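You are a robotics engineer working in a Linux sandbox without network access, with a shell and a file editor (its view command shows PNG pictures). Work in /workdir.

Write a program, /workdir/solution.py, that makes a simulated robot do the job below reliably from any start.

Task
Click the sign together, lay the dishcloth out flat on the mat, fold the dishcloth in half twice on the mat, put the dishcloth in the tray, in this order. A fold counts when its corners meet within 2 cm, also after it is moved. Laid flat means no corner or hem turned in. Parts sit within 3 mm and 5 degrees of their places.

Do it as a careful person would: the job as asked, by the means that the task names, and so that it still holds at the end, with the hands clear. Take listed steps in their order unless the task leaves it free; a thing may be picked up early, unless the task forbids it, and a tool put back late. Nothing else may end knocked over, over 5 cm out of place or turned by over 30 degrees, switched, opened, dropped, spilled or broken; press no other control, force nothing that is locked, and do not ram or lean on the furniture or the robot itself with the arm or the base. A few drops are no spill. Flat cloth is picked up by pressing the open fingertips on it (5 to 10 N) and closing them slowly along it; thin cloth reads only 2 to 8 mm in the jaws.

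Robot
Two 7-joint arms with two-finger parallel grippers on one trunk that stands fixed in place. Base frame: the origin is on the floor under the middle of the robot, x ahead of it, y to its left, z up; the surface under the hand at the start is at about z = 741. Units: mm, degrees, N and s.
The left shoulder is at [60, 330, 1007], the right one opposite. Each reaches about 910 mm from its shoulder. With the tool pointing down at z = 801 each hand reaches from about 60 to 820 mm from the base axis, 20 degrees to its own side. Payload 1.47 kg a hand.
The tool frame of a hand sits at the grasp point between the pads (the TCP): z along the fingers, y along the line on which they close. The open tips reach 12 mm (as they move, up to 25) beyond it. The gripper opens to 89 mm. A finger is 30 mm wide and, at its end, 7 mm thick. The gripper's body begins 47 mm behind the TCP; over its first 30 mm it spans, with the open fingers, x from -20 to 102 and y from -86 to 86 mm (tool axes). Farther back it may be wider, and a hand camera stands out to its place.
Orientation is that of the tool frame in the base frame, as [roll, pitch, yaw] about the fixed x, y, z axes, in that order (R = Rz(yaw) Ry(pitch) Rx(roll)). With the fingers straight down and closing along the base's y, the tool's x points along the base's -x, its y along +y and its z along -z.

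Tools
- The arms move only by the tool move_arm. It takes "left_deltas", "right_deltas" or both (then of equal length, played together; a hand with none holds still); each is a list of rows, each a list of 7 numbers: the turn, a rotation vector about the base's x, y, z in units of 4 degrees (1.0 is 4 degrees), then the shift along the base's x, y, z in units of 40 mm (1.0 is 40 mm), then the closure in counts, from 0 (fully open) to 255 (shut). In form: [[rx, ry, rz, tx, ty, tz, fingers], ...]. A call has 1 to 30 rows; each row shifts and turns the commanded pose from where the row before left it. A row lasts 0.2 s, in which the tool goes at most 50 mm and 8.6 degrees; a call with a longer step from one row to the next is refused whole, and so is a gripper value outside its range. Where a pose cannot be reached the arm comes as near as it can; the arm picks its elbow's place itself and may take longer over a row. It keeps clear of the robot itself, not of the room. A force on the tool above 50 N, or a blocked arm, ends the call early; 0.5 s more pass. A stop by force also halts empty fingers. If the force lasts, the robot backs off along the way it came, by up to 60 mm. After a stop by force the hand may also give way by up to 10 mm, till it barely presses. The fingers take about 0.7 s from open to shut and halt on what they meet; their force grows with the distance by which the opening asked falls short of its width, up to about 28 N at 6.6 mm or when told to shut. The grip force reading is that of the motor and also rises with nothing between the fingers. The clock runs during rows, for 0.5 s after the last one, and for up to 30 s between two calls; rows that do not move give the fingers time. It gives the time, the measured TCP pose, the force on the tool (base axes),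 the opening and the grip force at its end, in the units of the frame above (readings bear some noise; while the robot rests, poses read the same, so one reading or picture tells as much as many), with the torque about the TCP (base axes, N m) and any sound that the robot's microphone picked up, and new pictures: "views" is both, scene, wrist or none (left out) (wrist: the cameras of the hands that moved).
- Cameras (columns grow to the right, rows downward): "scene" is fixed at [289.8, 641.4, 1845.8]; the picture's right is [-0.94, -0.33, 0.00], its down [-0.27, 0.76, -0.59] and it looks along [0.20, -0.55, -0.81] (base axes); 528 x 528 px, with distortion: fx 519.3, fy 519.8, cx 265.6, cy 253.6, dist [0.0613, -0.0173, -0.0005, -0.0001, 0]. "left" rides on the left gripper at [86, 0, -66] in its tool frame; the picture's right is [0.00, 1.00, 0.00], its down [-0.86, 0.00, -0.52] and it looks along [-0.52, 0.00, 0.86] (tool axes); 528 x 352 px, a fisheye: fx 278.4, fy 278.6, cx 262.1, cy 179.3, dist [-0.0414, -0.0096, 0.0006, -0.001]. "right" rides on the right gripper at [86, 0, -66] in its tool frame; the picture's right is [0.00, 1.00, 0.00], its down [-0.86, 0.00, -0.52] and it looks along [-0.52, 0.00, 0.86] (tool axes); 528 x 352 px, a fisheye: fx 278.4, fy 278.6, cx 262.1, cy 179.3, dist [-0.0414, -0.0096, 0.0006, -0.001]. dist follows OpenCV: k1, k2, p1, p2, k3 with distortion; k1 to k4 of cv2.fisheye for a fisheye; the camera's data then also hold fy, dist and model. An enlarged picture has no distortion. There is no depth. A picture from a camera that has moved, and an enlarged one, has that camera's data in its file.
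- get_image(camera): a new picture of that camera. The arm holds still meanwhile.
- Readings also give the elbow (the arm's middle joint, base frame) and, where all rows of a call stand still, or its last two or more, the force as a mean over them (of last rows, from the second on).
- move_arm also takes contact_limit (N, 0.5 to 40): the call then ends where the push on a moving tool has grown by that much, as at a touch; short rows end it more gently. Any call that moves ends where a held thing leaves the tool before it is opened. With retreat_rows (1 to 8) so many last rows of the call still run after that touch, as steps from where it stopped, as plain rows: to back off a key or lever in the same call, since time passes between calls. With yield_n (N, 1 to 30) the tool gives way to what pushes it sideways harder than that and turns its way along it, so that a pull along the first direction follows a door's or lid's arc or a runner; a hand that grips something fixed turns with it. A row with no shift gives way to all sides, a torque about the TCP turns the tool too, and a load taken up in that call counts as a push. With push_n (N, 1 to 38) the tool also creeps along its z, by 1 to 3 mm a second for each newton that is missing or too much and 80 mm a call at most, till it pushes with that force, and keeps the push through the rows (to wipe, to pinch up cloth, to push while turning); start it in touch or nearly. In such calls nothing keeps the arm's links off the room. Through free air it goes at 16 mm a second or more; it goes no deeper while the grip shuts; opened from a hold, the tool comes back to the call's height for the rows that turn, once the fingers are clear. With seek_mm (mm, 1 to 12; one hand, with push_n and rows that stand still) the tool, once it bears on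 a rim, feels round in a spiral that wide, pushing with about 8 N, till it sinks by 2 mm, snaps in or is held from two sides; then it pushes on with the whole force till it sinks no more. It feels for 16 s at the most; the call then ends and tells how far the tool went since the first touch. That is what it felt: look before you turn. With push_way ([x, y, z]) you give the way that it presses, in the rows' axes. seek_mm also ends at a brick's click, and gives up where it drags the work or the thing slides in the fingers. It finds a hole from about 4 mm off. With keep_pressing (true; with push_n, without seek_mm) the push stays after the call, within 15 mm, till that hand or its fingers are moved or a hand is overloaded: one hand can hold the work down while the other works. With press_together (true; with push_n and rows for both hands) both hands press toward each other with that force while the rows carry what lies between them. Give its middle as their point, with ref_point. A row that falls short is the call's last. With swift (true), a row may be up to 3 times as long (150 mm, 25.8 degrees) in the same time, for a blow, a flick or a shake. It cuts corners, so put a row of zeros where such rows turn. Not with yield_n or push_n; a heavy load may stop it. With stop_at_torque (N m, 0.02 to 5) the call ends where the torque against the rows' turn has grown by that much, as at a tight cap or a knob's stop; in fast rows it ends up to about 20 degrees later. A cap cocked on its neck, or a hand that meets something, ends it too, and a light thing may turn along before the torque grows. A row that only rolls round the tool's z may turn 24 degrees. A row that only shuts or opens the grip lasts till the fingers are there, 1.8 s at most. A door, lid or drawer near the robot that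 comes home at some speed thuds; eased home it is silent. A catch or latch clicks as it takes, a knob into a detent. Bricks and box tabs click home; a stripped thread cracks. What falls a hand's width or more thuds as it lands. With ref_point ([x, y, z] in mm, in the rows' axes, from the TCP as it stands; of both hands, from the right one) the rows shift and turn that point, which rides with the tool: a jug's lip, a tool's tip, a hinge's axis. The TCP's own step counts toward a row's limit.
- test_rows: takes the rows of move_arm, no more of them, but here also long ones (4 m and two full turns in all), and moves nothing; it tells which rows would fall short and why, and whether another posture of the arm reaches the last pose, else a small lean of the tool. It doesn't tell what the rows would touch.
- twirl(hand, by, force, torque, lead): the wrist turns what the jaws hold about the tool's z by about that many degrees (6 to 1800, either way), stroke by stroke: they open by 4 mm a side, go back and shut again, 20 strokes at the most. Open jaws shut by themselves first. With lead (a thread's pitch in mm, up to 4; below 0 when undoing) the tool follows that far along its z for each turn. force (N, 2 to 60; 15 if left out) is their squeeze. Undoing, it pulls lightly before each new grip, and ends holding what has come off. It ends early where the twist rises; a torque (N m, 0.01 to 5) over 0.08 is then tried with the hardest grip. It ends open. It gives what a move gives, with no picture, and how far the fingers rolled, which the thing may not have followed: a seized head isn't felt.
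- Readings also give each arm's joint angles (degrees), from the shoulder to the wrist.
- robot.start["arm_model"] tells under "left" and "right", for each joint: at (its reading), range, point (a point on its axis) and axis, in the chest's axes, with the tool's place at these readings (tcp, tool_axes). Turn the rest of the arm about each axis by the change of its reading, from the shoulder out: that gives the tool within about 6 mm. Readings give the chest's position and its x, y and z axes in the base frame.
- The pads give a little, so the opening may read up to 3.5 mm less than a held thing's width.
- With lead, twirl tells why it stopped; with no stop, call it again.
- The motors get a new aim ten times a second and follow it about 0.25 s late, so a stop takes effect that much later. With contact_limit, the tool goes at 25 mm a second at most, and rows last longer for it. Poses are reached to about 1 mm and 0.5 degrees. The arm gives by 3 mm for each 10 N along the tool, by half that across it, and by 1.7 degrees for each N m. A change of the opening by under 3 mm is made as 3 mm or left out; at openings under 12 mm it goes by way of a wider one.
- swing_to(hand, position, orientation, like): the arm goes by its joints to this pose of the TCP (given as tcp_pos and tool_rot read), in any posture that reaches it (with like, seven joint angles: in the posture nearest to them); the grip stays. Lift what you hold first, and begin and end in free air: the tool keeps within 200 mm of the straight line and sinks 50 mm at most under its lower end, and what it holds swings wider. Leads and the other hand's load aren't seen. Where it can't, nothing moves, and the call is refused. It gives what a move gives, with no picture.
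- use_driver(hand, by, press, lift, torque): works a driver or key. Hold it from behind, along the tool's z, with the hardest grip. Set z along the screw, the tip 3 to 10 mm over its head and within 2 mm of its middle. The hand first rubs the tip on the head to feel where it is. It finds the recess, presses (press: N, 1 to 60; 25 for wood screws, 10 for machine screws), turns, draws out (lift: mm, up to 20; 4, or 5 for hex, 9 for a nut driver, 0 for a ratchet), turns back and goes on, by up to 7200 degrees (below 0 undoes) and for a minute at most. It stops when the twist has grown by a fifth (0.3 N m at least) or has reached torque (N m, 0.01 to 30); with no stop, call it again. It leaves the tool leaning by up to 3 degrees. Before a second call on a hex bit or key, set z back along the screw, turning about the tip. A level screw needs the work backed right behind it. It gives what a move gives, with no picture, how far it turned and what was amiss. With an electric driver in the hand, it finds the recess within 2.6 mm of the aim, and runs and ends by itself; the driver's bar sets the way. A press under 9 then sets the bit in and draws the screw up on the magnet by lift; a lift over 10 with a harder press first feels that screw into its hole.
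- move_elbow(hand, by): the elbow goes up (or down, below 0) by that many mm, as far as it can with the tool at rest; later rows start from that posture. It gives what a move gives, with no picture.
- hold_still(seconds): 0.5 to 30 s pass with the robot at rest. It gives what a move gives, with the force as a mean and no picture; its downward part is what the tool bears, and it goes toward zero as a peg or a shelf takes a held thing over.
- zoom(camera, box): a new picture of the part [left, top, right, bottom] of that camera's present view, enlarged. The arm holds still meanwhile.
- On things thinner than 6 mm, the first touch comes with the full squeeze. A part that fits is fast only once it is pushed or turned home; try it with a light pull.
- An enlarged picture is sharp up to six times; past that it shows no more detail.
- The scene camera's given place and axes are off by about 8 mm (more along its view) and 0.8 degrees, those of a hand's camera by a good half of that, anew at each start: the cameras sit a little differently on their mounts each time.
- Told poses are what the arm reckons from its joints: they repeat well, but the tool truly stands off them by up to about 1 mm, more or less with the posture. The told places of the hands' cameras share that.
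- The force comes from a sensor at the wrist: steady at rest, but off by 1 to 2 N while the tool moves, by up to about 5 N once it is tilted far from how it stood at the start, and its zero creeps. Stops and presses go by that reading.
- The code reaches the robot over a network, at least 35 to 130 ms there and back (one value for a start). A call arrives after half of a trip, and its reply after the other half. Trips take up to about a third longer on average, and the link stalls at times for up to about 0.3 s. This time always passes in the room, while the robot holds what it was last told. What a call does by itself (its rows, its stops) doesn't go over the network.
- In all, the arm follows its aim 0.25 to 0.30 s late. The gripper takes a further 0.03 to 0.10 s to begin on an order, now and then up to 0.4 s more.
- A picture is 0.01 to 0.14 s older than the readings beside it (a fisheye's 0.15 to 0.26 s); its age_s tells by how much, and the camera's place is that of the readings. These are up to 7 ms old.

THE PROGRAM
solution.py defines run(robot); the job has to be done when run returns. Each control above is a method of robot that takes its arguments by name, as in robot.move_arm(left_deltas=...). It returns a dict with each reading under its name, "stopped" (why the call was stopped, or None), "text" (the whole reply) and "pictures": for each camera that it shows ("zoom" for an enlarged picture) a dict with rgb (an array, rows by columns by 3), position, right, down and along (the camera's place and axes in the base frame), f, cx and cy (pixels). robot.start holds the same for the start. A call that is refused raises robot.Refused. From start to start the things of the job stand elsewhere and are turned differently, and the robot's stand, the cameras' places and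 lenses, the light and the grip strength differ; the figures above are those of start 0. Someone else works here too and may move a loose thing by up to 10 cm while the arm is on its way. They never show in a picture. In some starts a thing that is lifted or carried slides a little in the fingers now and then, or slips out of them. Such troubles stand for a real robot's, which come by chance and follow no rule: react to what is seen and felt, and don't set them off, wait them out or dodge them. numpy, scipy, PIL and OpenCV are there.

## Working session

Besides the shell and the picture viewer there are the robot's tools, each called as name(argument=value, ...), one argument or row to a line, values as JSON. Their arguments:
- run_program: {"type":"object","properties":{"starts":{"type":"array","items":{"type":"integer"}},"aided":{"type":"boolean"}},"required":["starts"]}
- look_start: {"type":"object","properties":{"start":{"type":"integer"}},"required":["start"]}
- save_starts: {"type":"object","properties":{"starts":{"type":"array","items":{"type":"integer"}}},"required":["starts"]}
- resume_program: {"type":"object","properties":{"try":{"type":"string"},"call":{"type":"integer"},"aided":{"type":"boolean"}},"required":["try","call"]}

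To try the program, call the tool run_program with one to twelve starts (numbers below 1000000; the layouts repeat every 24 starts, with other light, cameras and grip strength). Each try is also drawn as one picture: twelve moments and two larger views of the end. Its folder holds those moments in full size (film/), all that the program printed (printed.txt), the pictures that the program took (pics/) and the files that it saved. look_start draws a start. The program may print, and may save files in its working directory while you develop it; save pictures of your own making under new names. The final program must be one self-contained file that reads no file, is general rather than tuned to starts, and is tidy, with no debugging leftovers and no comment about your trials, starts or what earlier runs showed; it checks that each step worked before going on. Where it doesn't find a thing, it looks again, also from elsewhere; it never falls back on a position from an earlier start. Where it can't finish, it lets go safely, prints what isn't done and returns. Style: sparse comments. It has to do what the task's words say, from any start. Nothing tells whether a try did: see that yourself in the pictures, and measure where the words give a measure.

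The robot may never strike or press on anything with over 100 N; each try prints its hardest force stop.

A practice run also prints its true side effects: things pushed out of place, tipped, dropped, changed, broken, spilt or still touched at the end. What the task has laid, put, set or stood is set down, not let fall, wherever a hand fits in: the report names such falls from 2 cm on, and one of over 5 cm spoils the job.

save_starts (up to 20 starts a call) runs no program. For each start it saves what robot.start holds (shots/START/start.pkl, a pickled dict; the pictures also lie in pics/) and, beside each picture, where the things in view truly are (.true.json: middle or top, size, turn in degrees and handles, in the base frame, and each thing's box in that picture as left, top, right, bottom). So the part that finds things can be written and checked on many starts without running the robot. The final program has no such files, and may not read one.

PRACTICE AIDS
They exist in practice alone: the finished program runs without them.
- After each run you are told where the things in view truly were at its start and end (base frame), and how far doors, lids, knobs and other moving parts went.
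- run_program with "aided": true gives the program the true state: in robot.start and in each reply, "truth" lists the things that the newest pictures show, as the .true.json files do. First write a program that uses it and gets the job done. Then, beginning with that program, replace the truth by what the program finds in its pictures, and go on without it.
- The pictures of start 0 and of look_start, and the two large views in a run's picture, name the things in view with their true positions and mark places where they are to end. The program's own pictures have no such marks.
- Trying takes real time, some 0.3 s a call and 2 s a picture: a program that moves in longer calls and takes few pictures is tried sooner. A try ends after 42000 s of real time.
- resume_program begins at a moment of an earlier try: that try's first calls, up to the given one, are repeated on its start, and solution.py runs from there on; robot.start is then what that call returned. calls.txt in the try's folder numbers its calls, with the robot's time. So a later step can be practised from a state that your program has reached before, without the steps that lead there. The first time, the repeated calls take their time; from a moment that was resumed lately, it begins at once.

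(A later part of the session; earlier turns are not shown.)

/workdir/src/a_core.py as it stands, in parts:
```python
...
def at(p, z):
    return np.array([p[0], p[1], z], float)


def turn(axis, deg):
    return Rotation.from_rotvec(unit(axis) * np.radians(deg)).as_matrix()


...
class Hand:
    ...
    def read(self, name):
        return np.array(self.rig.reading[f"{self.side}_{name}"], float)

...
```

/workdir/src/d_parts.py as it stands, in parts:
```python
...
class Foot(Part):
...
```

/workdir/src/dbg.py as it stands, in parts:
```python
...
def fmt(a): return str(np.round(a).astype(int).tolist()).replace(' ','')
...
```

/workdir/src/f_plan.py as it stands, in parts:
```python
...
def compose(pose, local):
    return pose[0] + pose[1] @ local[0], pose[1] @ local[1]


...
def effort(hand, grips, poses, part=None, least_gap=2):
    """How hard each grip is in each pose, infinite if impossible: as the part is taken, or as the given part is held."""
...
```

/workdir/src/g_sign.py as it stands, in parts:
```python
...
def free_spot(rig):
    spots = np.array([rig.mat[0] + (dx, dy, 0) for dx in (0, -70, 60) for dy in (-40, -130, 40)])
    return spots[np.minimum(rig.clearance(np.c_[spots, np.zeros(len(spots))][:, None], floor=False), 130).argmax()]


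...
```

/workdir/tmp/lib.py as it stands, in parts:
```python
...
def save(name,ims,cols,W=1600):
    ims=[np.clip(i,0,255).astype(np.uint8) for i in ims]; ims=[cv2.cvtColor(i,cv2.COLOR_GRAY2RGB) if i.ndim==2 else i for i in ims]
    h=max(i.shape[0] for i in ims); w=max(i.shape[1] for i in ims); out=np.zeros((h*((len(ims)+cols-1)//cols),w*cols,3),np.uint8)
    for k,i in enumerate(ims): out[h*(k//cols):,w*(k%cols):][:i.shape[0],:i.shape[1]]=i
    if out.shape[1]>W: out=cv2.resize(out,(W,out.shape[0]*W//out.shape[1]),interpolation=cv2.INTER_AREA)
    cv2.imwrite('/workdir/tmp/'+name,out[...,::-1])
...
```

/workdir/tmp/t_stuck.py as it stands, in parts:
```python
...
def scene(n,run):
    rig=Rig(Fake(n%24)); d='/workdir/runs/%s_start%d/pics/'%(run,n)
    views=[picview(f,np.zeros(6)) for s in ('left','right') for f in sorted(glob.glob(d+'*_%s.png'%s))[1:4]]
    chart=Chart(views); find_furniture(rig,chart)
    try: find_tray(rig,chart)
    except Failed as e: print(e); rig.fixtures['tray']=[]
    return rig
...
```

```bash
cd /workdir; ls runs/132_start85 | grep -v "^m[0-9]" ; tail -8 runs/132_start85/calls.txt | cut -c1-300; grep -E "rec|PLAN|FAILED" runs/132_start87/log.txt | tail -22 | head -8 | cut -c1-150;  grep -E "rec|PLAN|FAILED" runs/132_start92/log.txt | cut -c1-150 | sed -n 7,36p
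```

```text
calls.txt
film
film.png
log.txt
pics
printed.txt
solution.py
377 558.2 s hold_still
378 558.3 s get_image
379 559.3 s move_arm
380 560.7 s hold_still
381 560.8 s get_image
382 561.8 s move_arm
383 563.2 s hold_still
384 563.4 s get_image
#105 PLAN post left True
#139 PLAN post left True
#151 FAILED swing_to was refused: it found no way there; nothing moved < call _logged swing go click_in
#174 PLAN frame right True
#188 FAILED the right arm was stopped: stopped (right hand): the held thing left the tool; the commanded pose is now the measured one < swing go click
#188 FAILED the frame slipped out of the fingers < still_held mount build_sign do_sign run
#215  rec m49 frame True [0.74 0.59 0.69 0.4  0.21 0.42] [ 789. -155.  750.]
#215 FAILED no hand can take the frame < plan plan mount build_sign do_sign
#107 PLAN post right True
#161 PLAN post right False
#172 FAILED the post was not gripped < pick mount build_sign do_sign run
#178  rec m46 post True [0.69 1.   1.   0.67 0.6  0.82 0.72 0.71] [ 728. -101.  749.]
#196 PLAN post right False
#198 FAILED no clear way for the right arm < route go pick mount build_sign
#203  rec m55 post True [0.75 1.   1.   0.61 0.62 0.81 0.77 0.78 0.43] [ 727. -101.  749.]
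#203 PLAN post right False
#212 FAILED no clear way for the right arm < route go set_down mount build_sign
#220  rec m59 foot True [0.87 0.85 0.87] [662.  50. 752.]
#221 FAILED the right arm cannot reach [668.   1. 839.] < go click_in mount build_sign do_sign
#225  rec m62 foot True [0.89 0.91 0.91] [662.  50. 752.]
#236  rec m71 post True [0.47 0.68 0.68 0.66 0.84 0.84 0.63 0.45 0.34] [442. -87. 749.]
#236 PLAN post left True
#280 PLAN frame right True
#351  rec m90 card True [0.98 0.67 0.98] [639. 204. 778.]
#351 PLAN card left True
#392  rec m105 clip True [1.   1.   1.   0.43 0.42 0.43] [621. 384. 755.]
#392 PLAN clip left True
#402 FAILED the left arm was stopped: stopped (left hand): the held thing left the tool; the commanded pose is now the measured one < swing go click_i
#402 FAILED the clip slipped out of the fingers < still_held mount build_sign do_sign run
#429  rec m112 clip True [0.64 0.64 0.64 1.   0.88 0.56] [707. 417. 746.]
#429 FAILED no hand can take the clip < plan plan mount build_sign do_sign
#433  rec m118 clip True [0.3  0.3  0.45 1.   0.68 0.84] [706. 416. 746.]
#433 FAILED no hand can take the clip < plan plan mount build_sign do_sign
#437  rec m124 clip True [0.62 0.28 0.62 1.   0.66 0.84] [706. 416. 746.]
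#437 FAILED no hand can take the clip < plan plan mount build_sign do_sign
#441  rec m130 clip True [0.62 0.28 0.62 1.   0.66 0.84] [706. 416. 746.]
#441 FAILED no hand can take the clip < plan plan mount build_sign do_sign
#445  rec m136 clip True [0.61 0.28 0.61 1.   0.66 0.84] [706. 416. 746.]
```

```bash
cd /workdir; rm -f tmp/a.png; python - <<'P'
exec(open('/workdir/tmp/lib.py').read())
import re
def rd(f): return cv2.resize(cv2.imread(f)[...,::-1],(500,500))
def last(n,k): return sorted(glob.glob('/workdir/runs/132_start%d/m*.jpg'%n))[k]
def strip(n):
    c=int([l for l in open('/workdir/runs/132_start%d/log.txt'%n) if ' strip m' in l][0].split()[0][1:])
    f=[f for f in sorted(glob.glob('/workdir/runs/132_start%d/pics/*_right.png'%n)) if int(f.split('/')[-1][:3])<=c+1][-1]
    return cv2.resize(cv2.imread(f)[:,88:440,::-1],(500,500))
save('a.png',[rd('/workdir/runs/132_start93/m045.jpg'),rd('/workdir/runs/132_start93/m054.jpg'),rd('/workdir/runs/132_start93/m094.jpg'),rd(last(87,-1)),rd(last(92,-1)),strip(91)],3,1500)
P
```

```text
(no output)
```

View /workdir/tmp/a.png

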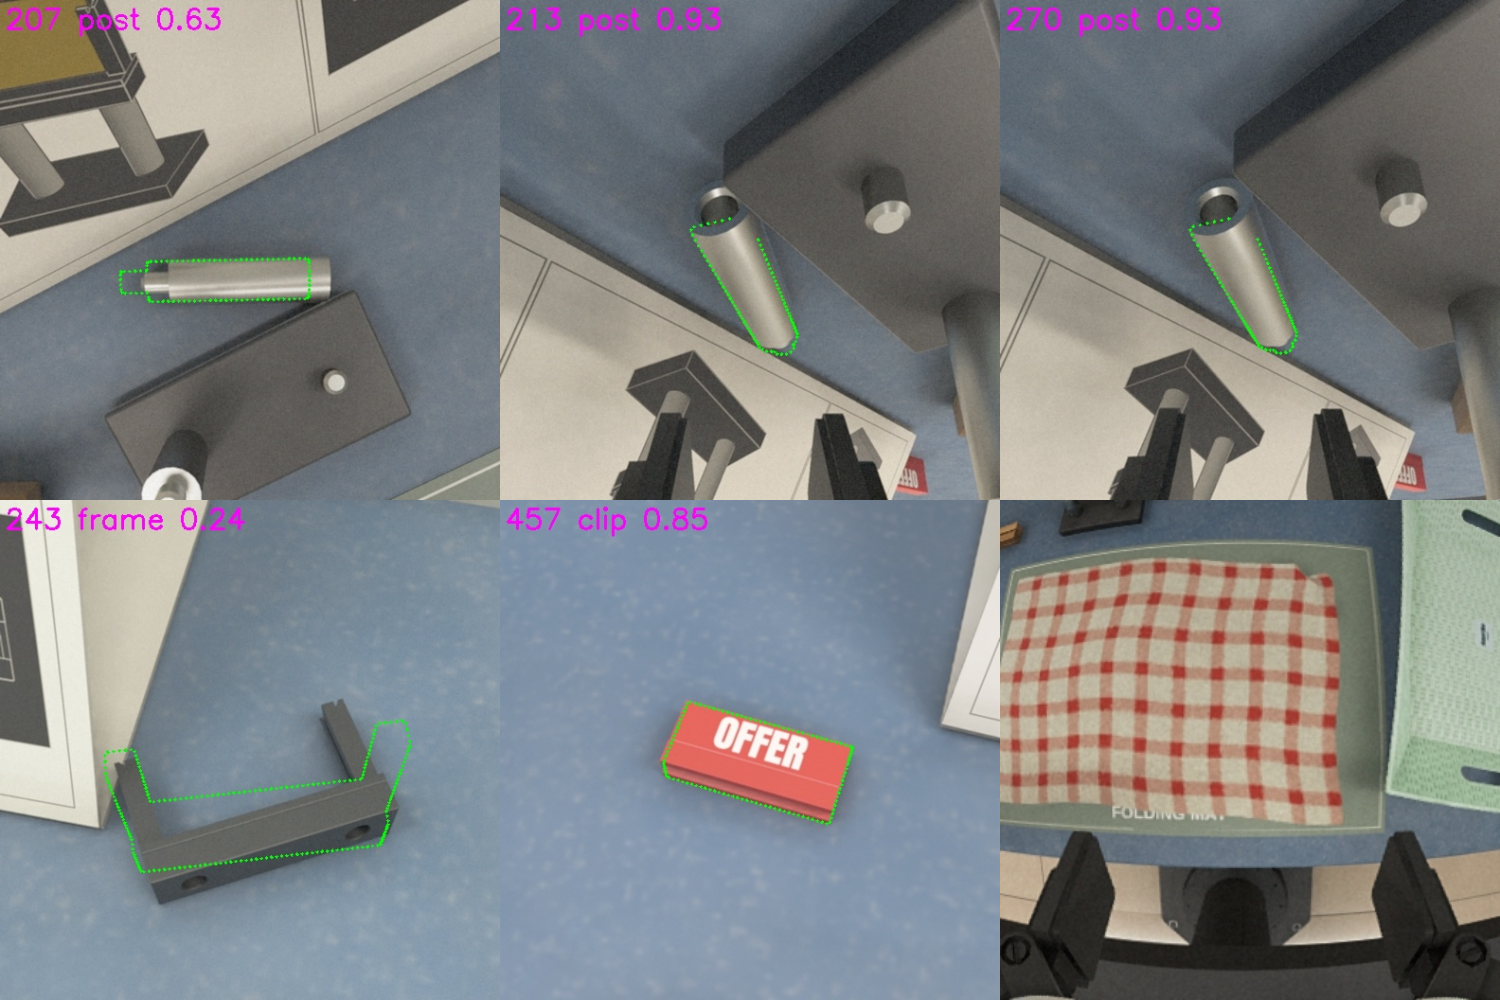

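```bash
cd /workdir; grep -lE "slipped|left the tool" runs/*/printed.txt | while read f; do echo "$(basename $(dirname $f)) $(grep -oE 'the [a-z]+ slipped' $f | awk '{print $2}' | tr '\n' ' ')"; done | grep -E " (post|frame|card|clip)" | tr '\n' ';'; echo; grep -l "PLAN card" runs/*/log.txt runs/*/printed.txt 2>/dev/null | xargs -n1 dirname | sort -u | wc -l
cat > tmp/t_side.py <<'P'
exec(open('/workdir/tmp/t_stuck.py').read().split("if __name__")[0])
def side(kind,c,yaw):
    R=turn(Z,yaw)@turn(X,90); q=kind(Z*0,R); return kind(np.array(c,float)-q.centre,R)
def why(rig,part,seat):
    grips=part.grips(); print(part.name,len(grips))
    for hand in rig.hands:
        c=effort(hand,grips,[part.pose])[:,0]; ok=[g for g,k in zip(grips,c) if np.isfinite(k)]
        print(hand.side,[(g.width,round(k),fmt(compose(part.pose,g.take)[1][:,2]*10)) for g,k in zip(grips,c) if np.isfinite(k)])
        rests=part.rests(free_spot(rig)); print('  rests',effort(hand,ok,rests,part).min(1).round() if ok else '')
if __name__=='__main__':
  rig=scene(92,'132'); foot=Foot(at((664,51),740),turn(Z,-90)); clip=side(Clip,(708,418,746),80); rig.parts=[foot,clip]; why(rig,clip,None)
  rig=scene(87,'132'); foot=Foot(at((665,100),740),turn(Z,-90)); fr=side(Frame,(789,-155,750),122); rig.parts=[foot,fr]; why(rig,fr,None)
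P
python tmp/t_side.py
```

```text
063_start48 post ;063_start54 post post ;101_start74 post ;101_start82 card ;128_start88 clip ;128_start89 post ;128_start93 post post ;132_start87 frame ;132_start89 post ;132_start92 clip ;132_start93 post post ;
37
clip 52
left [(70, 1, '[6,-1,-8]'), (70, 1, '[5,-1,-9]'), (70, 1, '[3,-1,-9]'), (70, 1, '[2,0,-10]'), (70, 2, '[0,0,-10]'), (70, 3, '[-2,0,-10]'), (70, 0, '[-2,0,-10]'), (70, 0, '[0,0,-10]'), (70, 0, '[2,0,-10]'), (70, 0, '[3,-1,-9]'), (70, 0, '[5,-1,-9]'), (70, 0, '[6,-1,-8]'), (70, 1, '[8,-1,-6]'), (70, 0, '[9,-2,-5]')]
  rests [inf inf inf inf inf inf inf inf inf inf inf inf inf inf]
right []
  rests 
frame 130
left []
  rests 
right [(17, 6, '[1,-1,-10]'), (17, 6, '[1,-1,-10]'), (9, 2, '[5,3,-8]'), (9, 1, '[4,3,-9]'), (9, 1, '[3,2,-9]'), (9, 0, '[3,2,-9]'), (9, 0, '[4,3,-9]'), (9, 1, '[5,3,-8]')]
  rests [inf inf inf inf inf inf inf inf]
```

```bash
cd /workdir; ls; wc -l src/*.py; cat src/dbg.py; cat dev/e70.py; cat fin.sh mk.sh
```

```text
dev
fin.sh
lastz.sh
lastz2.sh
mk.sh
ms.sh
pics
pk.sh
runs
shots
solution.py
src
start0
states
tmp
   408 src/a_core.py
    81 src/b_view.py
   124 src/c_fit.py
   233 src/d_parts.py
   139 src/dbg.py
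   300 src/e_chart.py
    86 src/f_plan.py
   295 src/g_sign.py
   233 src/h_cloth.py
   207 src/i_fold.py
    88 src/j_main.py
  2194 total

# ======== development only
import pickle, time
np.set_printoptions(precision=2, suppress=True, linewidth=200)
LOG = []; CAP=1300; VERBOSE=False
_call = Rig.call
def _logged(self, control, **a):
    if len(LOG)>CAP: raise Hopeless("call cap")
    r = _call(self, control, **a); LOG.append(r); return r
Rig.call = _logged
def show(h, tag=''):
    r = h.rig.reading; s = h.side
    extra = ' / '.join(l for l in r['text'].split('\n') if l and not l.startswith(('left_', 'right_', 'chest', 'time', 'left joints', 'right joints')))
    print(tag, '#%d' % len(LOG), 't', r['time'], s[0], r[s + '_tcp_pos'], r[s + '_tool_rot'], 'F', r[s + '_ft_force'], 'T', r[s + '_wrist_torque'], 'w', r[s + '_gripper_width'], 'q', np.round(r[s + '_joint angles']).astype(int).tolist(), extra)
def truth(rig, name, say=True):
    for r in LOG[::-1] + [rig.robot.start]:
        t = [t for t in r.get('truth') or [] if t['name'] == name]
        if t:
            if say: print('  T', name, [(k.get('centre', k.get('top')), k.get('yaw'), k.get('tilt'), k.get('foot_top_z')) for k in t])
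            return t
def dzoom(h, P, size):
    p, R = h.p, h.R
    Q = np.array([[0, 1, 0], [-.8567, 0, -.5158], [-.5158, 0, .8567]]) @ (R.T @ (P - p) - [86, 0, -66])
    r = np.hypot(Q[0], Q[1]) + 1e-9; th = np.arctan2(r, Q[2]); d = th * (1 - .0414 * th ** 2)
    u = 278 * d * Q[:2] / r + [264, 176]; hw = min(174, size / 2 / norm(Q) * 278); u = np.clip(u, hw, [528 - hw, 352 - hw])
    return h.rig.call('zoom', camera=h.side, box=[int(u[0] - hw), int(u[1] - hw), int(u[0] + hw), int(u[1] + hw)])['pictures']['zoom']
def dlook(P, yaw, elev, dist):
    R = tool(yaw, 90 - elev + 31)
    return np.array(P) - R @ [-.5158, 0, .8567] * dist - R @ [86, 0, -66], R
def nextcfg():
    import fcntl; lock=open('/workdir/dev/lock','w'); fcntl.flock(lock,fcntl.LOCK_EX)
    L = open('/workdir/dev/cfgs.txt').read().strip().split('\n'); open('/workdir/dev/cfgs.txt', 'w').write('\n'.join(L[1:]) + '\n'); print('CFG', L[0]); return eval('dict(%s)' % L[0])
def true_part(t):
    cls={'sign foot':Foot,'sign post':Post,'card frame':Frame,'offer card':Card,'header clip':Clip}[t['name']]
    R=turn(Z,t['yaw'])
    if cls is Post and t['tilt']>45: R=R@turn(Y,90)
    if cls is Card: R=R@turn(X,-t['tilt'])
    q=cls(np.zeros(3),R); q.place(np.array(t['centre'],float)-R[:,2]*q.height/2,R)
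    if cls in (Foot,Frame) and q.p[2]<745: q.place(at(q.p,TABLE),R)
    return q
def true_scene(rig,T):
    M=np.array(T['mat'][0]['top']); F=at(M+[225,100,0],740)
    rig.parts=[Foot(F,turn(Z,-90))]+[true_part(t) for n in ('sign post','card frame','offer card','header clip') for t in T[n]]
    c=T['offer card'][0]; rig.fixtures['block']=[Box(at(np.array(c['centre'])-heading(c['yaw']+90)*1.5,TABLE+10),turn(Z,c['yaw']),(76,28,20))]
    t=T['show tray'][0]; rig.fixtures['tray']=[Box(at(t['top'],771),turn(Z,t['yaw']),(275,407,63))]
    t=T['leaflet'][0] if 'leaflet' in T else dict(centre=F+[185,30,0],yaw=-90)
    c=np.array(t['centre'],float); R=turn(Z,t['yaw'])
    rig.fixtures['leaflet']=[Box(at(c,873)+R@[0,s*46,0],R@turn(X,s*19),(420,10,282)) for s in (1,-1)]
    return M
_measure=measure; SHOTS=[]; KEEP=False; MUTE=None
def measure(rig,part,views,*a,**k):
    p0,R0=part.centre,part.R; before=part.pose; s=_measure(rig,part,views,*a,**k)
    if KEEP: pickle.dump(dict(name=part.name,before=before,after=part.pose,held=bool(part.holder),a=a,k=k,screens=[(b.centre,b.R,b.half*2) for b in screens(rig,part)],views=[({**v.picture,'rgb':cv2.imencode('.png',v.picture['rgb'])[1]},v.p,v.R,v.width,v.mount) for v in views]),open('m%03d.pkl'%len(SHOTS),'wb'))
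    if MUTE is not None: MUTE.append(s)
    else: (dbg if s<.62 or norm(part.centre-p0)>3.5 else dbg2)('  meas m%d'%len(SHOTS),part.name,'sup %.2f'%s,part.centre.round(1),'d',(part.centre-p0).round(1),turn_between(R0,part.R).round(1))
    for v in views:
        im=(255*(v.rgb/255)**.7).astype(np.uint8); pts=np.vstack([outline(v,placed(m.look()[0],*m.pose),screens(rig,m),2)[0] for m in rig.parts if m.stands_on(part)])
        for u in v.project(pts): cv2.circle(im,tuple((u*8).round().astype(int).tolist()),11,(0,255,0),-1,shift=3)
        cv2.putText(im,'%d %s %.2f'%(len(LOG),part.name,s),(5,30),0,1,(255,0,255),2); cv2.imwrite('m%03d.jpg'%len(SHOTS),im[...,::-1]); SHOTS.append(0)
    return s
def all_truth(rig):
    T={}
    for r in [rig.robot.start]+LOG:
        for t in r.get('truth') or []: T.setdefault(t['name'],{})[tuple(np.round(np.array(t.get('centre',t.get('top')))/30)) if 'post' in t['name'] else 0]=t
    return {k:list(v.values()) for k,v in T.items()}

def dbg2(*a): print('#%d'%len(LOG),*a,file=open('log.txt','a'))
def dbg(*a): dbg2(*a); QUIET or print('#%d'%len(LOG),*a)
QUIET=True
def _failed(self,*a):
    import traceback; dbg2('FAILED',*a,'<',' '.join(f.name for f in traceback.extract_stack()[-2:-7:-1])); Exception.__init__(self,*a)
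Failed.__init__=_failed
_rec=recognise
def recognise(rig,part,eye):
    global MUTE
    MUTE=[]; ok=_rec(rig,part,eye); (dbg2 if ok else dbg)(' rec m%d'%len(SHOTS),part.name,ok,np.round(MUTE,2),part.centre.round()); MUTE=None
    return ok
def corners_true(rig,fresh=False):
    if fresh: rig.call('get_image',camera='scene')
    t=truth(rig,'dishcloth',False)
    return np.array(t[0]['own_corners'])[ORDER or [0,1,2,3]] if t else np.zeros((4,3))
def spread(C): return max(norm(a-c) for a in C for c in C)
def fmt(a): return str(np.round(a).astype(int).tolist()).replace(' ','')
ORDER=[]
def report(rig,cloth,tag):
    C=corners_true(rig,True); M=rig.mat[0]; head='%s m%.2f a%.2f yaw %.0f'%(tag,cloth.match,cloth.area/cloth.size.prod(),cloth.yaw)
    if not C.any(): return dbg(head)
    dbg2(tag,fmt(C-M))
    if tag in ('open','cover'):
        C0=np.array(truth(rig,'dishcloth',False)[0]['own_corners']); ORDER[:]=[int(((C0-C0.mean(0))@d).argmax()) for d in ((-1,-1,0),(-1,1,0),(1,1,0),(1,-1,0))]
        err=max(min(norm(c[:2]-k[:2]) for k in cloth.corners) for c in C)
        return dbg(head,'at',fmt((cloth.p-M)[:2]),'warp %.0f err %.0f'%(cloth.warp,err))
    v=cloth.R[:,0]*np.sign(cloth.R[1,0]); u=np.cross(v,Z)*CFG['way']
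    if tag=='strip': return dbg(head,'B-T left,right',fmt((C[0]-C[1])@np.array([u,v]).T),fmt((C[3]-C[2])@np.array([u,v]).T))
    dbg(head,fmt((C[[0,2,3]]-C[1])@np.array([u,v,Z]).T),'SPREAD %.0f'%spread(C))
def hung(rig,tag,u):
    C=corners_true(rig,True); w=[float(h.width) for h in rig.hands if h.opening==0]
    if not C.any(): return dbg(tag,w)
    if spread(C)>200: return dbg(tag,fmt((C[0]-C[1])@np.array([u,-Z]).T),fmt((C[3]-C[2])@np.array([u,-Z]).T),w)
    u=u*np.sign((truth(rig,'dishcloth',False)[0]['centre']-C.mean(0))@u); dbg(tag,fmt((C[[0,2,3]]-C[1])@np.array([u,-Z]).T),'S%.0f'%spread(C),w)
def recall(robot):
    p=[t for t in robot.start['truth'] if t['name']=='dishcloth'][0]['centre']
    for n in range(24):
        for f in __import__('glob').glob('/workdir/shots/%d/pics/*.true.json'%n):
            j=__import__('json').load(open(f)); j=j if isinstance(j,list) else next(v for v in j.values() if isinstance(v,list))
            if any(t['name']=='dishcloth' and norm(np.subtract(t['centre'],p))<2.5 for t in j):
                rig=restore(robot,sorted(__import__('glob').glob('/workdir/states/%d.pkl'%(72+n)))[0]); fake_sign(rig); rig.layout=72+n; return rig
def keep(rig,name='state.pkl'):
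    pickle.dump(dict(mat=rig.mat,low=rig.low,high=rig.high,fixtures={k:[(b.centre,b.R,b.half*2) for b in v] for k,v in rig.fixtures.items()},parts=[(q.name,q.pose) for q in rig.parts],mounts=[h.eye.mount for h in rig.hands]),open(name,'wb'))
def restore(robot,path):
    st=pickle.load(open(path,'rb')); rig=Rig(robot); rig.mat,rig.low,rig.high=st['mat'],st['low'],st['high']
    rig.fixtures={k:[Box(*b) for b in v] for k,v in st['fixtures'].items()}
    rig.parts=[{'foot':Foot,'post':Post,'frame':Frame,'card':Card,'clip':Clip}[n](*pose) for n,pose in st['parts']]
    for h,m in zip(rig.hands,st['mounts']): h.eye.mount,h.eye.calibrated=m,True
    return rig
def fake_sign(rig):
    f=rig.all(Foot)[0]; rig.fixtures['sign']=[Box(f.p+Z*85,f.R,(96,22,170))]
CFG=dict(sh=3,zb=7,d1=21,pull=0,way=-1,H=85,dx=62,gx=35,px=530,al=12,v=12,so=10)
def peek(rig,tag,zoom=None):
    C=corners_true(rig,True); dbg(tag,fmt(C-rig.mat[0]),'spread %.0f'%spread(C) if spread(C)<100 else '')
    return C
def shot(rig,tag):
    if not CFG['pics']: return
    peek(rig,tag); pic=LOG[-1]['pictures']['scene']; v=View(pic,Z,np.eye(3),0); u=v.project(at(rig.mat[0],800)); u=np.clip(u,110,418)
    rig.call('zoom',camera='scene',box=[int(k) for k in (*(u-110),*(u+110))])
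def trace(rig,tag,way,second):
    if second or not CFG['trace']: return
    C=corners_true(rig,True); a,b=rig.left.p,rig.right.p; u=unit(at(a-b,0)); d=(C-(a+b)/2)@u
    dbg2(tag,'hem %.1f'%d.mean(),fmt(d)); CFG.setdefault('hems',[]).append(round(d.mean(),1))
def scene_box(rig,P,hw):
    pic=[r for r in LOG if 'scene' in (r.get('pictures') or {})][-1]['pictures']['scene']; u=np.clip(View(pic,Z,np.eye(3),0).project(P),hw,528-hw)
    return [int(k) for k in (*(u-hw),*(u+hw))]
def laid(rig,tag,u,v):
    C=corners_true(rig,True)
    if not C.any(): return dbg(tag)
    dbg(tag,fmt((C[[0,2,3]]-C[1])@np.array([u,v,Z]).T),'y%.0f'%(C[1]-rig.mat[0])[1])
def QUIETLY(f,*a):
    global QUIET
    q,QUIET=QUIET,True; f(*a); QUIET=q

#!/bin/bash
# final build: src without dbg lines, CFG inlined
cd /workdir; python3 - <<'P'
import glob,re
s=''.join(open(f).read() for f in sorted(glob.glob('src/[a-z]_*.py')))
s=''.join(l for l in s.splitlines(True) if not l.rstrip().endswith('#dbg'))
CFG=eval(re.search(r"CFG=(dict\(.*\))",open('src/dbg.py').read())[1])
s=re.sub(r"CFG\['(\w+)'\]",lambda m:repr(CFG[m[1]]),s)
open('solution.py','w').write(s)
P
python3 -m pyflakes solution.py 2>/dev/null; grep -nE "dbg|CFG|report\(" solution.py
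#!/bin/bash
cd /workdir; cat src/[a-z]_*.py src/dbg.py dev/$1.py > solution.py
```

```bash
cd /workdir; cat src/a_core.py
```

```text
"""Click the price sign together, then lay out, fold twice and put away the dishcloth."""
import collections
import contextlib
import functools
import itertools
import re

import cv2
import numpy as np
from scipy.optimize import least_squares
from scipy.spatial.transform import Rotation

X, Y, Z = np.eye(3)
TABLE = 740.0
MAT = 741.0


class Failed(Exception):
    """A step did not work."""


class Hopeless(Exception):
    """Trying again will not help."""


# ---------------------------------------------------------------- geometry

def unit(v):
    v = np.asarray(v, float)
    return v / np.linalg.norm(v, axis=-1, keepdims=True)


def norm(v):
    return np.linalg.norm(v, axis=-1)


def sin(deg):
    return np.sin(np.radians(deg))


def cos(deg):
    return np.cos(np.radians(deg))


def wrap(deg, period=360):
    return (deg + period / 2) % period - period / 2


def heading(deg):
    return np.array([cos(deg), sin(deg), 0.0])


def bearing(v):
    return np.degrees(np.arctan2(v[1], v[0]))


def at(p, z):
    return np.array([p[0], p[1], z], float)


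def turn(axis, deg):
    return Rotation.from_rotvec(unit(axis) * np.radians(deg)).as_matrix()


def turn_between(R0, R1):
    return Rotation.from_matrix(R1 @ R0.T).as_rotvec(degrees=True)


def tool(azimuth, tilt=0.0, roll=0.0):
    """Fingers down, camera side toward the azimuth; a positive tilt points them to that side."""
    return turn(Z, azimuth) @ turn(Y, -tilt) @ turn(X, roll) @ np.diag([1.0, -1.0, -1.0])


def tip(width):
    """How far the fingertips reach beyond the TCP at this opening."""
    return 12 + 13 * np.sqrt(max(0.0, 1 - (width / 89) ** 2))


def ramp(n):
    return np.arange(1, n + 1) / n


def polyline(points, step):
    points = np.array(points, float)
    s = np.r_[0, np.cumsum(norm(np.diff(points, axis=0)))]
    marks = ramp(int(np.ceil(s[-1] / step))) * s[-1]
    return np.stack([np.interp(marks, s, column) for column in points.T], 1)


class Box:
    def __init__(self, centre, R, size):
        self.centre, self.R, self.half = np.array(centre, float), R, np.array(size, float) / 2

    def lattice(self):
        return block(*np.outer(self.half, np.linspace(-1, 1, 7))) @ self.R.T + self.centre

    def distance(self, points):
        d = np.abs((points - self.centre) @ self.R) - self.half
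        return norm(np.maximum(d, 0)) + np.minimum(d.max(-1), 0)

    def hides(self, origin, points, margin):
        start, ways = (origin - self.centre) @ self.R, (points - origin) @ self.R + 1e-9
        a, b = (-self.half - margin - start) / ways, (self.half + margin - start) / ways
        enter, leave = np.minimum(a, b).max(-1), np.maximum(a, b).min(-1)
        return (enter < leave) & (enter < 1) & (enter > 0)


def boxed(pieces, p, R):
    return [Box(p + R @ (piece.min(0) + piece.max(0)) / 2, R, np.ptp(piece, axis=0)) for piece in pieces]


def balls_in(low, high, radius):
    """Spheres (x, y, z, r) that line the inside of a box."""
    low, high = np.array(low) + radius, np.array(high) - radius
    axes = [np.linspace(a, b, 1 + int(np.ceil(abs(b - a) / (1.6 * radius) - 1e-6))) for a, b in zip(low, high)]
    return np.array([(*p, radius) for p in itertools.product(*axes)])


@functools.lru_cache(None)
def hand_shape(width):
    w, t = width / 2, tip(width)
    linkage = [(x, w + y, t - z, 10) for x in (-4, 4) for y, z in ((10, 46), (22, 55), (34, 64), (42 - w / 5, 68 + w / 4))]
    finger = np.vstack([balls_in((-15, w, t - 14), (15, w + 7, t), 3.5),
                        balls_in((-15, w, t - 44), (15, w + 14, t - 13), 7), linkage])
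    body = np.vstack([balls_in((-24, -51, -75), (24, 51, -46), 12),
                      balls_in((-36, -52, -175), (36, 52, -70), 26),
                      balls_in((-54, -18, -122), (-30, 18, -80), 12),
                      balls_in((76, -20, -102), (110, 20, -60), 14),
                      [(45, 0, -115, 12), (65, 0, -103, 12), (0, 0, -200, 44), (0, 0, -245, 48)]])
    return np.vstack([finger, finger * [1, -1, 1, 1], body])


# ---------------------------------------------------------------- kinematics

class Chain:
    """Batched kinematics of one arm, from the model that the robot tells."""

    def __init__(self, start, side):
        model = start["arm_model"][side]
        origin, axes = np.array(start["chest position"]), np.array(start["chest axes"])
        self.zero, self.limits = np.array(model["at"]), np.array(model["range"])
        self.points = np.array(model["point"]) @ axes + origin
        self.axes = unit(np.array(model["axis"]) @ axes)
        self.tcp = np.array(model["tcp"]) @ axes + origin
        self.frame = Rotation.from_matrix((np.array(model["tool_axes"]) @ axes).T).as_matrix()
        self.skew = np.array([np.cross(np.eye(3), a) for a in self.axes])
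        self.shoulder, self.balked = self.points[0], np.empty((0, 7))

    def forward(self, q):
        d = np.radians(q - self.zero)[..., None, None]
        turns = np.eye(3) + np.sin(d) * self.skew + (1 - np.cos(d)) * (self.skew @ self.skew)
        R, t = np.tile(np.eye(3), (len(q), 1, 1)), np.zeros((len(q), 3))
        points, axes = np.empty((2, len(q), 7, 3))
        for i in range(7):
            points[:, i], axes[:, i] = R @ self.points[i] + t, R @ self.axes[i]
            R = R @ turns[:, i]
            t = points[:, i] - R @ self.points[i]
        return R @ self.tcp + t, R @ self.frame, points, axes

    def linearise(self, q, p, R):
        p0, R0, points, axes = self.forward(q)
        error = np.c_[p - p0, 200 * Rotation.from_matrix(R @ R0.swapaxes(1, 2)).as_rotvec()]
        return error, np.concatenate([np.cross(axes, p0[:, None] - points), 200 * axes], 2)

    def solve(self, p, R, q, relax=30):
        """Joint angles and a strain figure (above 10: out of reach) for each pose, starting from q."""
        weight = np.array([0, 0, 60, 0, 20, 0, 3.0])
        for i in range(relax + 12):
            error, Jt = self.linearise(q, p, R)
            error *= np.minimum(1, 120 / (norm(error) + 1e-9))[:, None]
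            pull = weight * (i < relax)
            step = np.linalg.solve(Jt @ Jt.swapaxes(1, 2) + np.diag(pull + 40),
                                   Jt @ error[..., None] - (pull * np.radians(q))[..., None])[..., 0]
            q = np.clip(q + np.clip(np.degrees(step), -20, 20), self.limits[:, 0] + 3, self.limits[:, 1] - 3)
        error, Jt = self.linearise(q, p, R)
        margin = np.minimum(q - self.limits[:, 0], self.limits[:, 1] - q)
        agility = np.linalg.svd(Jt, compute_uv=False)[:, -1]
        strain = ((q[:, 2] / 50) ** 2 + (q[:, 4] / 70) ** 2 + (q[:, 6] / 170) ** 2
                  + (np.maximum(0, 25 - margin) ** 2).sum(1) / 80
                  + (np.maximum(0, 50 - q[:, 3]) / 9) ** 2 + (np.maximum(0, 50 - agility) / 18) ** 2
                  + 5 * (np.abs(q[:, None] - self.balked).max(2) < 10).sum(1))
        return q, strain + np.where(norm(error) > 1, 100 + norm(error), 0)

    def postures(self, p, R):
        """The most relaxed posture, elbow up, for each pose."""
        p, R = np.reshape(p, (-1, 3)), np.reshape(R, (-1, 3, 3))
        out = p - 240 * R[:, :, 2] - self.shoulder
        base = np.degrees(np.arctan2(out[:, 1], out[:, 0])) * self.axes[0, 2].round()
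        seeds = np.array([(0, 10, 0, 105, q5, q6, q7) for q5, q6 in ((0, 60), (0, -40), (50, 40), (-50, 40))
                          for q7 in (-110, 0, 110)], float)
        q = np.tile(seeds, (len(p), 1))
        q[:, 0] = np.repeat(base, len(seeds))
        q, strain = self.solve(np.repeat(p, len(seeds), 0), np.repeat(R, len(seeds), 0), q)
        best = strain.reshape(len(p), -1).argmin(1) + np.arange(len(p)) * len(seeds)
        return q[best], strain[best]

    def links(self, q):
        """Spheres along the base, the upper arm and the cranked forearm."""
        points, axes = self.forward(q)[2:]
        shoulder, elbow, wrist = points[:, 1], points[:, 3], points[:, 4]
        crank = wrist - axes[:, 4] * ((wrist - elbow) * axes[:, 4]).sum(1, keepdims=True) * 0.7
        balls = [np.c_[a + (b - a) * t, np.full(len(q), radius)] for a, b, radius, count
                 in ((shoulder - Z * 200, shoulder, 76.0, 2), (shoulder, elbow, 66.0, 4), (elbow, crank, 58.0, 2), (crank, wrist, 52.0, 4))
                 for t in ramp(count)]
        return np.stack(balls, 1)


# ---------------------------------------------------------------- motion

class Rig:
    """The robot with its latest readings and what is known to stand around it."""

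    def __init__(self, robot):
        self.robot, self.reading, self.settled, self.rows_played = robot, robot.start, False, 0
        self.fixtures, self.parts = {"unseen": [Box((950, 0, TABLE + 130), np.eye(3), (460, 1400, 260))]}, []
        self.trunk = Box((-35, 0, 1100), np.eye(3), (140, 340, 720))
        self.mat, self.low, self.high, self.doubted = None, None, None, []
        self.dropped, self.uncovered = False, False
        self.left, self.right = self.hands = Hand(self, "left"), Hand(self, "right")

    def call(self, control, **arguments):
        try:
            reply = getattr(self.robot, control)(**arguments)
        except self.robot.Refused as why:
            raise Failed(f"{control} was refused: {why}") from None
        if "left_tcp_pos" in reply:
            self.reading, self.settled = reply, control == "hold_still"
        return reply

    disturbed = property(lambda self: self.dropped or self.uncovered or any(part.fumbled > 1 for part in self.parts))

    def all(self, kind):
        return [part for part in self.parts if type(part) is kind]

    def settle(self):
        """Pictures lag behind the readings, so they only count once the arms have come to rest."""
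        if not self.settled:
            self.call("hold_still", seconds=0.8)

    def play(self, tracks, **options):
        """Runs (position, orientation, opening) rows for each hand; None keeps a value. Returns why it stopped."""
        for first in range(0, len(next(iter(tracks.values()))), 30):
            before = {hand: (hand.aim_p, hand.aim_R) for hand in tracks}
            rows = {hand.side + "_deltas": [hand.row(*pose) for pose in track[first:first + 30]]
                    for hand, track in tracks.items()}
            try:
                stopped = self.call("move_arm", views="none", **rows, **options)["stopped"]
            except Failed:
                for hand, aim in before.items():
                    hand.aim_p, hand.aim_R = aim
                raise
            self.rows_played = first + next((int(n) for n in re.findall(r"in row (\d+)", stopped or "")), 30)
            for hand in tracks:
                if stopped or "push_n" in options:
                    hand.aim_p = hand.p
                if stopped and norm(turn_between(hand.R, hand.aim_R)) > 1.5:
                    hand.aim_R = hand.R
            if stopped:
                return stopped
        return None

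    def clearance(self, balls, ignore=(), floor=True):
        """Least gap between each set of spheres and the room."""
        gap = balls[..., 2] - TABLE if floor else np.full(balls.shape[:-1], 999.0)
        loose = [part.boxes() for part in self.parts if part not in ignore and not part.holder]
        for box in itertools.chain([self.trunk], *self.fixtures.values(), *loose):
            gap = np.minimum(gap, box.distance(balls[..., :3]))
        return (gap - balls[..., 3]).min(-1)


class Hand:
    def __init__(self, rig, side):
        self.rig, self.side = rig, side
        self.sign = 1 if side == "left" else -1
        self.chain = Chain(rig.robot.start, side)
        self.aim_p, self.aim_R = self.p, self.R
        self.opening = 0.0 if self.read("finger_force") > 10 else float(self.width)
        self.held, self.squeezed = None, 0.0
        self.eye = Eye(self)

    def read(self, name):
        return np.array(self.rig.reading[f"{self.side}_{name}"], float)

    p = property(lambda self: self.read("tcp_pos"))
    R = property(lambda self: Rotation.from_euler("xyz", self.read("tool_rot"), degrees=True).as_matrix())
    q = property(lambda self: self.read("joint angles"))
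    width = property(lambda self: self.read("gripper_width"))
    force = property(lambda self: self.read("ft_force"))
    torque = property(lambda self: self.read("wrist_torque"))
    other = property(lambda self: self.rig.right if self.sign > 0 else self.rig.left)

    def outward(self, p):
        return bearing(p - self.chain.shoulder)

    def row(self, p, R, opening):
        p = self.aim_p if p is None else np.array(p, float)
        R = self.aim_R if R is None else R
        self.opening = self.opening if opening is None else float(opening)
        row = [*turn_between(self.aim_R, R) / 4, *(p - self.aim_p) / 40, np.clip(255 * (1 - self.opening / 89), 0, 255)]
        self.aim_p, self.aim_R = p, R
        return [float(v) for v in row]

    def play(self, track, **options):
        return self.rig.play({self: track}, **options)

    def line(self, p=None, R=None, opening=None, step=25.0, rows=None):
        p = self.aim_p if p is None else np.array(p, float)
        spin = np.zeros(3) if R is None else turn_between(self.aim_R, R)
        rows = rows or int(max(1, np.ceil(norm(p - self.aim_p) / step), np.ceil(norm(spin) / 6)))
        return [(self.aim_p + (p - self.aim_p) * t,
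                 Rotation.from_rotvec(spin * t, degrees=True).as_matrix() @ self.aim_R, opening) for t in ramp(rows)]

    def move(self, p=None, R=None, opening=None, step=25.0, rest=0):
        """A straight move through free air, which has to arrive."""
        p, R = self.aim_p if p is None else p, self.aim_R if R is None else R
        for _ in range(2):
            stopped = self.play(self.line(p, R, opening, step) + [(None, None, None)] * rest)
            if stopped:
                break
            if norm(self.p - p) < 3 and norm(turn_between(self.R, R)) < 2:
                return
            self.aim_p, self.aim_R = self.p, self.R
        raise Failed(f"the {self.side} hand did not arrive: {stopped or 'out of reach'}")

    def grip(self, opening):
        if opening != self.opening:
            self.play([(None, None, opening)] + [(None, None, None)] * (2 if opening == 0 else 0))

    def shape(self, p, R, opening):
        balls = np.vstack([hand_shape(round(float(opening))), *([self.held.balls()] if self.held else [])])
        centres = np.einsum("nij,kj->nki", np.reshape(R, (-1, 3, 3)), balls[:, :3]) + np.reshape(p, (-1, 1, 3))
        return np.concatenate([centres, np.broadcast_to(balls[:, 3:], (*centres.shape[:2], 1))], 2)

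    def body(self, q, opening):
        p, R = self.chain.forward(q)[:2]
        return np.concatenate([self.shape(p, R, opening), self.chain.links(q)], 1)

    def room(self, q, opening, ignore=(), alone=False):
        """Least gap to the room and, unless that is going to make way, to the other arm in each posture."""
        mine = self.body(q, opening)
        if alone:
            return self.rig.clearance(mine, ignore)
        theirs = self.other.body(self.other.q[None], self.other.width)[0]
        large, theirs = mine[:, mine[0, :, 3] > 10], theirs[theirs[:, 3] > 10]
        apart = norm(large[:, :, None, :3] - theirs[:, :3]) - large[:, :, None, 3] - theirs[:, 3]
        return np.minimum(self.rig.clearance(mine, ignore), apart.min((1, 2)) - 30)

    def route(self, goal):
        """Postures from here to the goal that keep clear, raising the arm where needed."""
        start, best = self.q, None
        ends = self.room(np.array([start, goal]), self.width).min()
        for lift, fold in ((0, 0), (12, 0), (20, 15), (32, 20), (45, 35)):
            up = np.array([0, -lift, 0, fold, 0, 0, 0.0])
            via = [start, goal] if lift == 0 else [start, *np.clip([start + up, goal + up], *(self.chain.limits + [6, -6]).T), goal]
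            gap = self.room(polyline(via, 4), self.width).min()
            if best is None or gap > best[0]:
                best = gap, via
            if gap > min(30, ends - 2):
                break
        if best[0] < min(6, ends - 2):
            raise Failed(f"no clear way for the {self.side} arm")
        return best[1]

    def swing(self, q):
        """Goes to a posture along the joints' straight line, in parts that the robot takes as given."""
        start = self.q
        p = self.chain.forward(start + (q - start) * np.linspace(0, 1, 13)[:, None])[0]
        bulge = norm(p - np.linspace(p[0], p[-1], 13)).max()
        if bulge > 120 or p[:, 2].min() < min(p[0, 2], p[-1, 2]) - 30:
            self.swing((start + q) / 2)
            return self.swing(q)
        p, R = (v[0] for v in self.chain.forward(q[None])[:2])
        try:
            stopped = self.rig.call("swing_to", hand=self.side, position=p.tolist(), like=q.tolist(),
                                    orientation=Rotation.from_matrix(R).as_euler("xyz", degrees=True).tolist())["stopped"]
        except Failed:
            if np.abs(q - start).max() < 25:
                raise
            self.swing((start + q) / 2)
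            return self.swing(q)
        self.aim_p, self.aim_R = (self.p, self.R) if stopped else (p, R)
        if stopped:
            raise Failed(f"the {self.side} arm was stopped: {stopped}")

    def go(self, p, R, q=None):
        if q is None:
            (q,), (strain,) = self.chain.postures(p, R)
            if strain > 100:
                raise Failed(f"the {self.side} arm cannot reach {np.round(p)}")
        if np.abs(q - self.q).max() < 12 and self.room(polyline([self.q, q + 1e-3], 3), self.width).min() > 10:
            return self.move(p, R)
        try:
            for posture in self.route(q)[1:]:
                self.swing(posture)
        except Failed:
            self.chain.balked = np.vstack([self.chain.balked, q])
            raise

    def home_in(self, p, R):
        """Corrects for the play in the joints."""
        self.move(p, R, step=10, rest=2)
        if norm(self.p - p) > 0.4:
            self.move(self.aim_p + p - self.p, rest=2)

    def park(self):
        p = np.array([330, self.sign * 600, 1010.0])
        if norm(self.p - p) > 20:
            self.go(p, tool(self.outward(p)))
```

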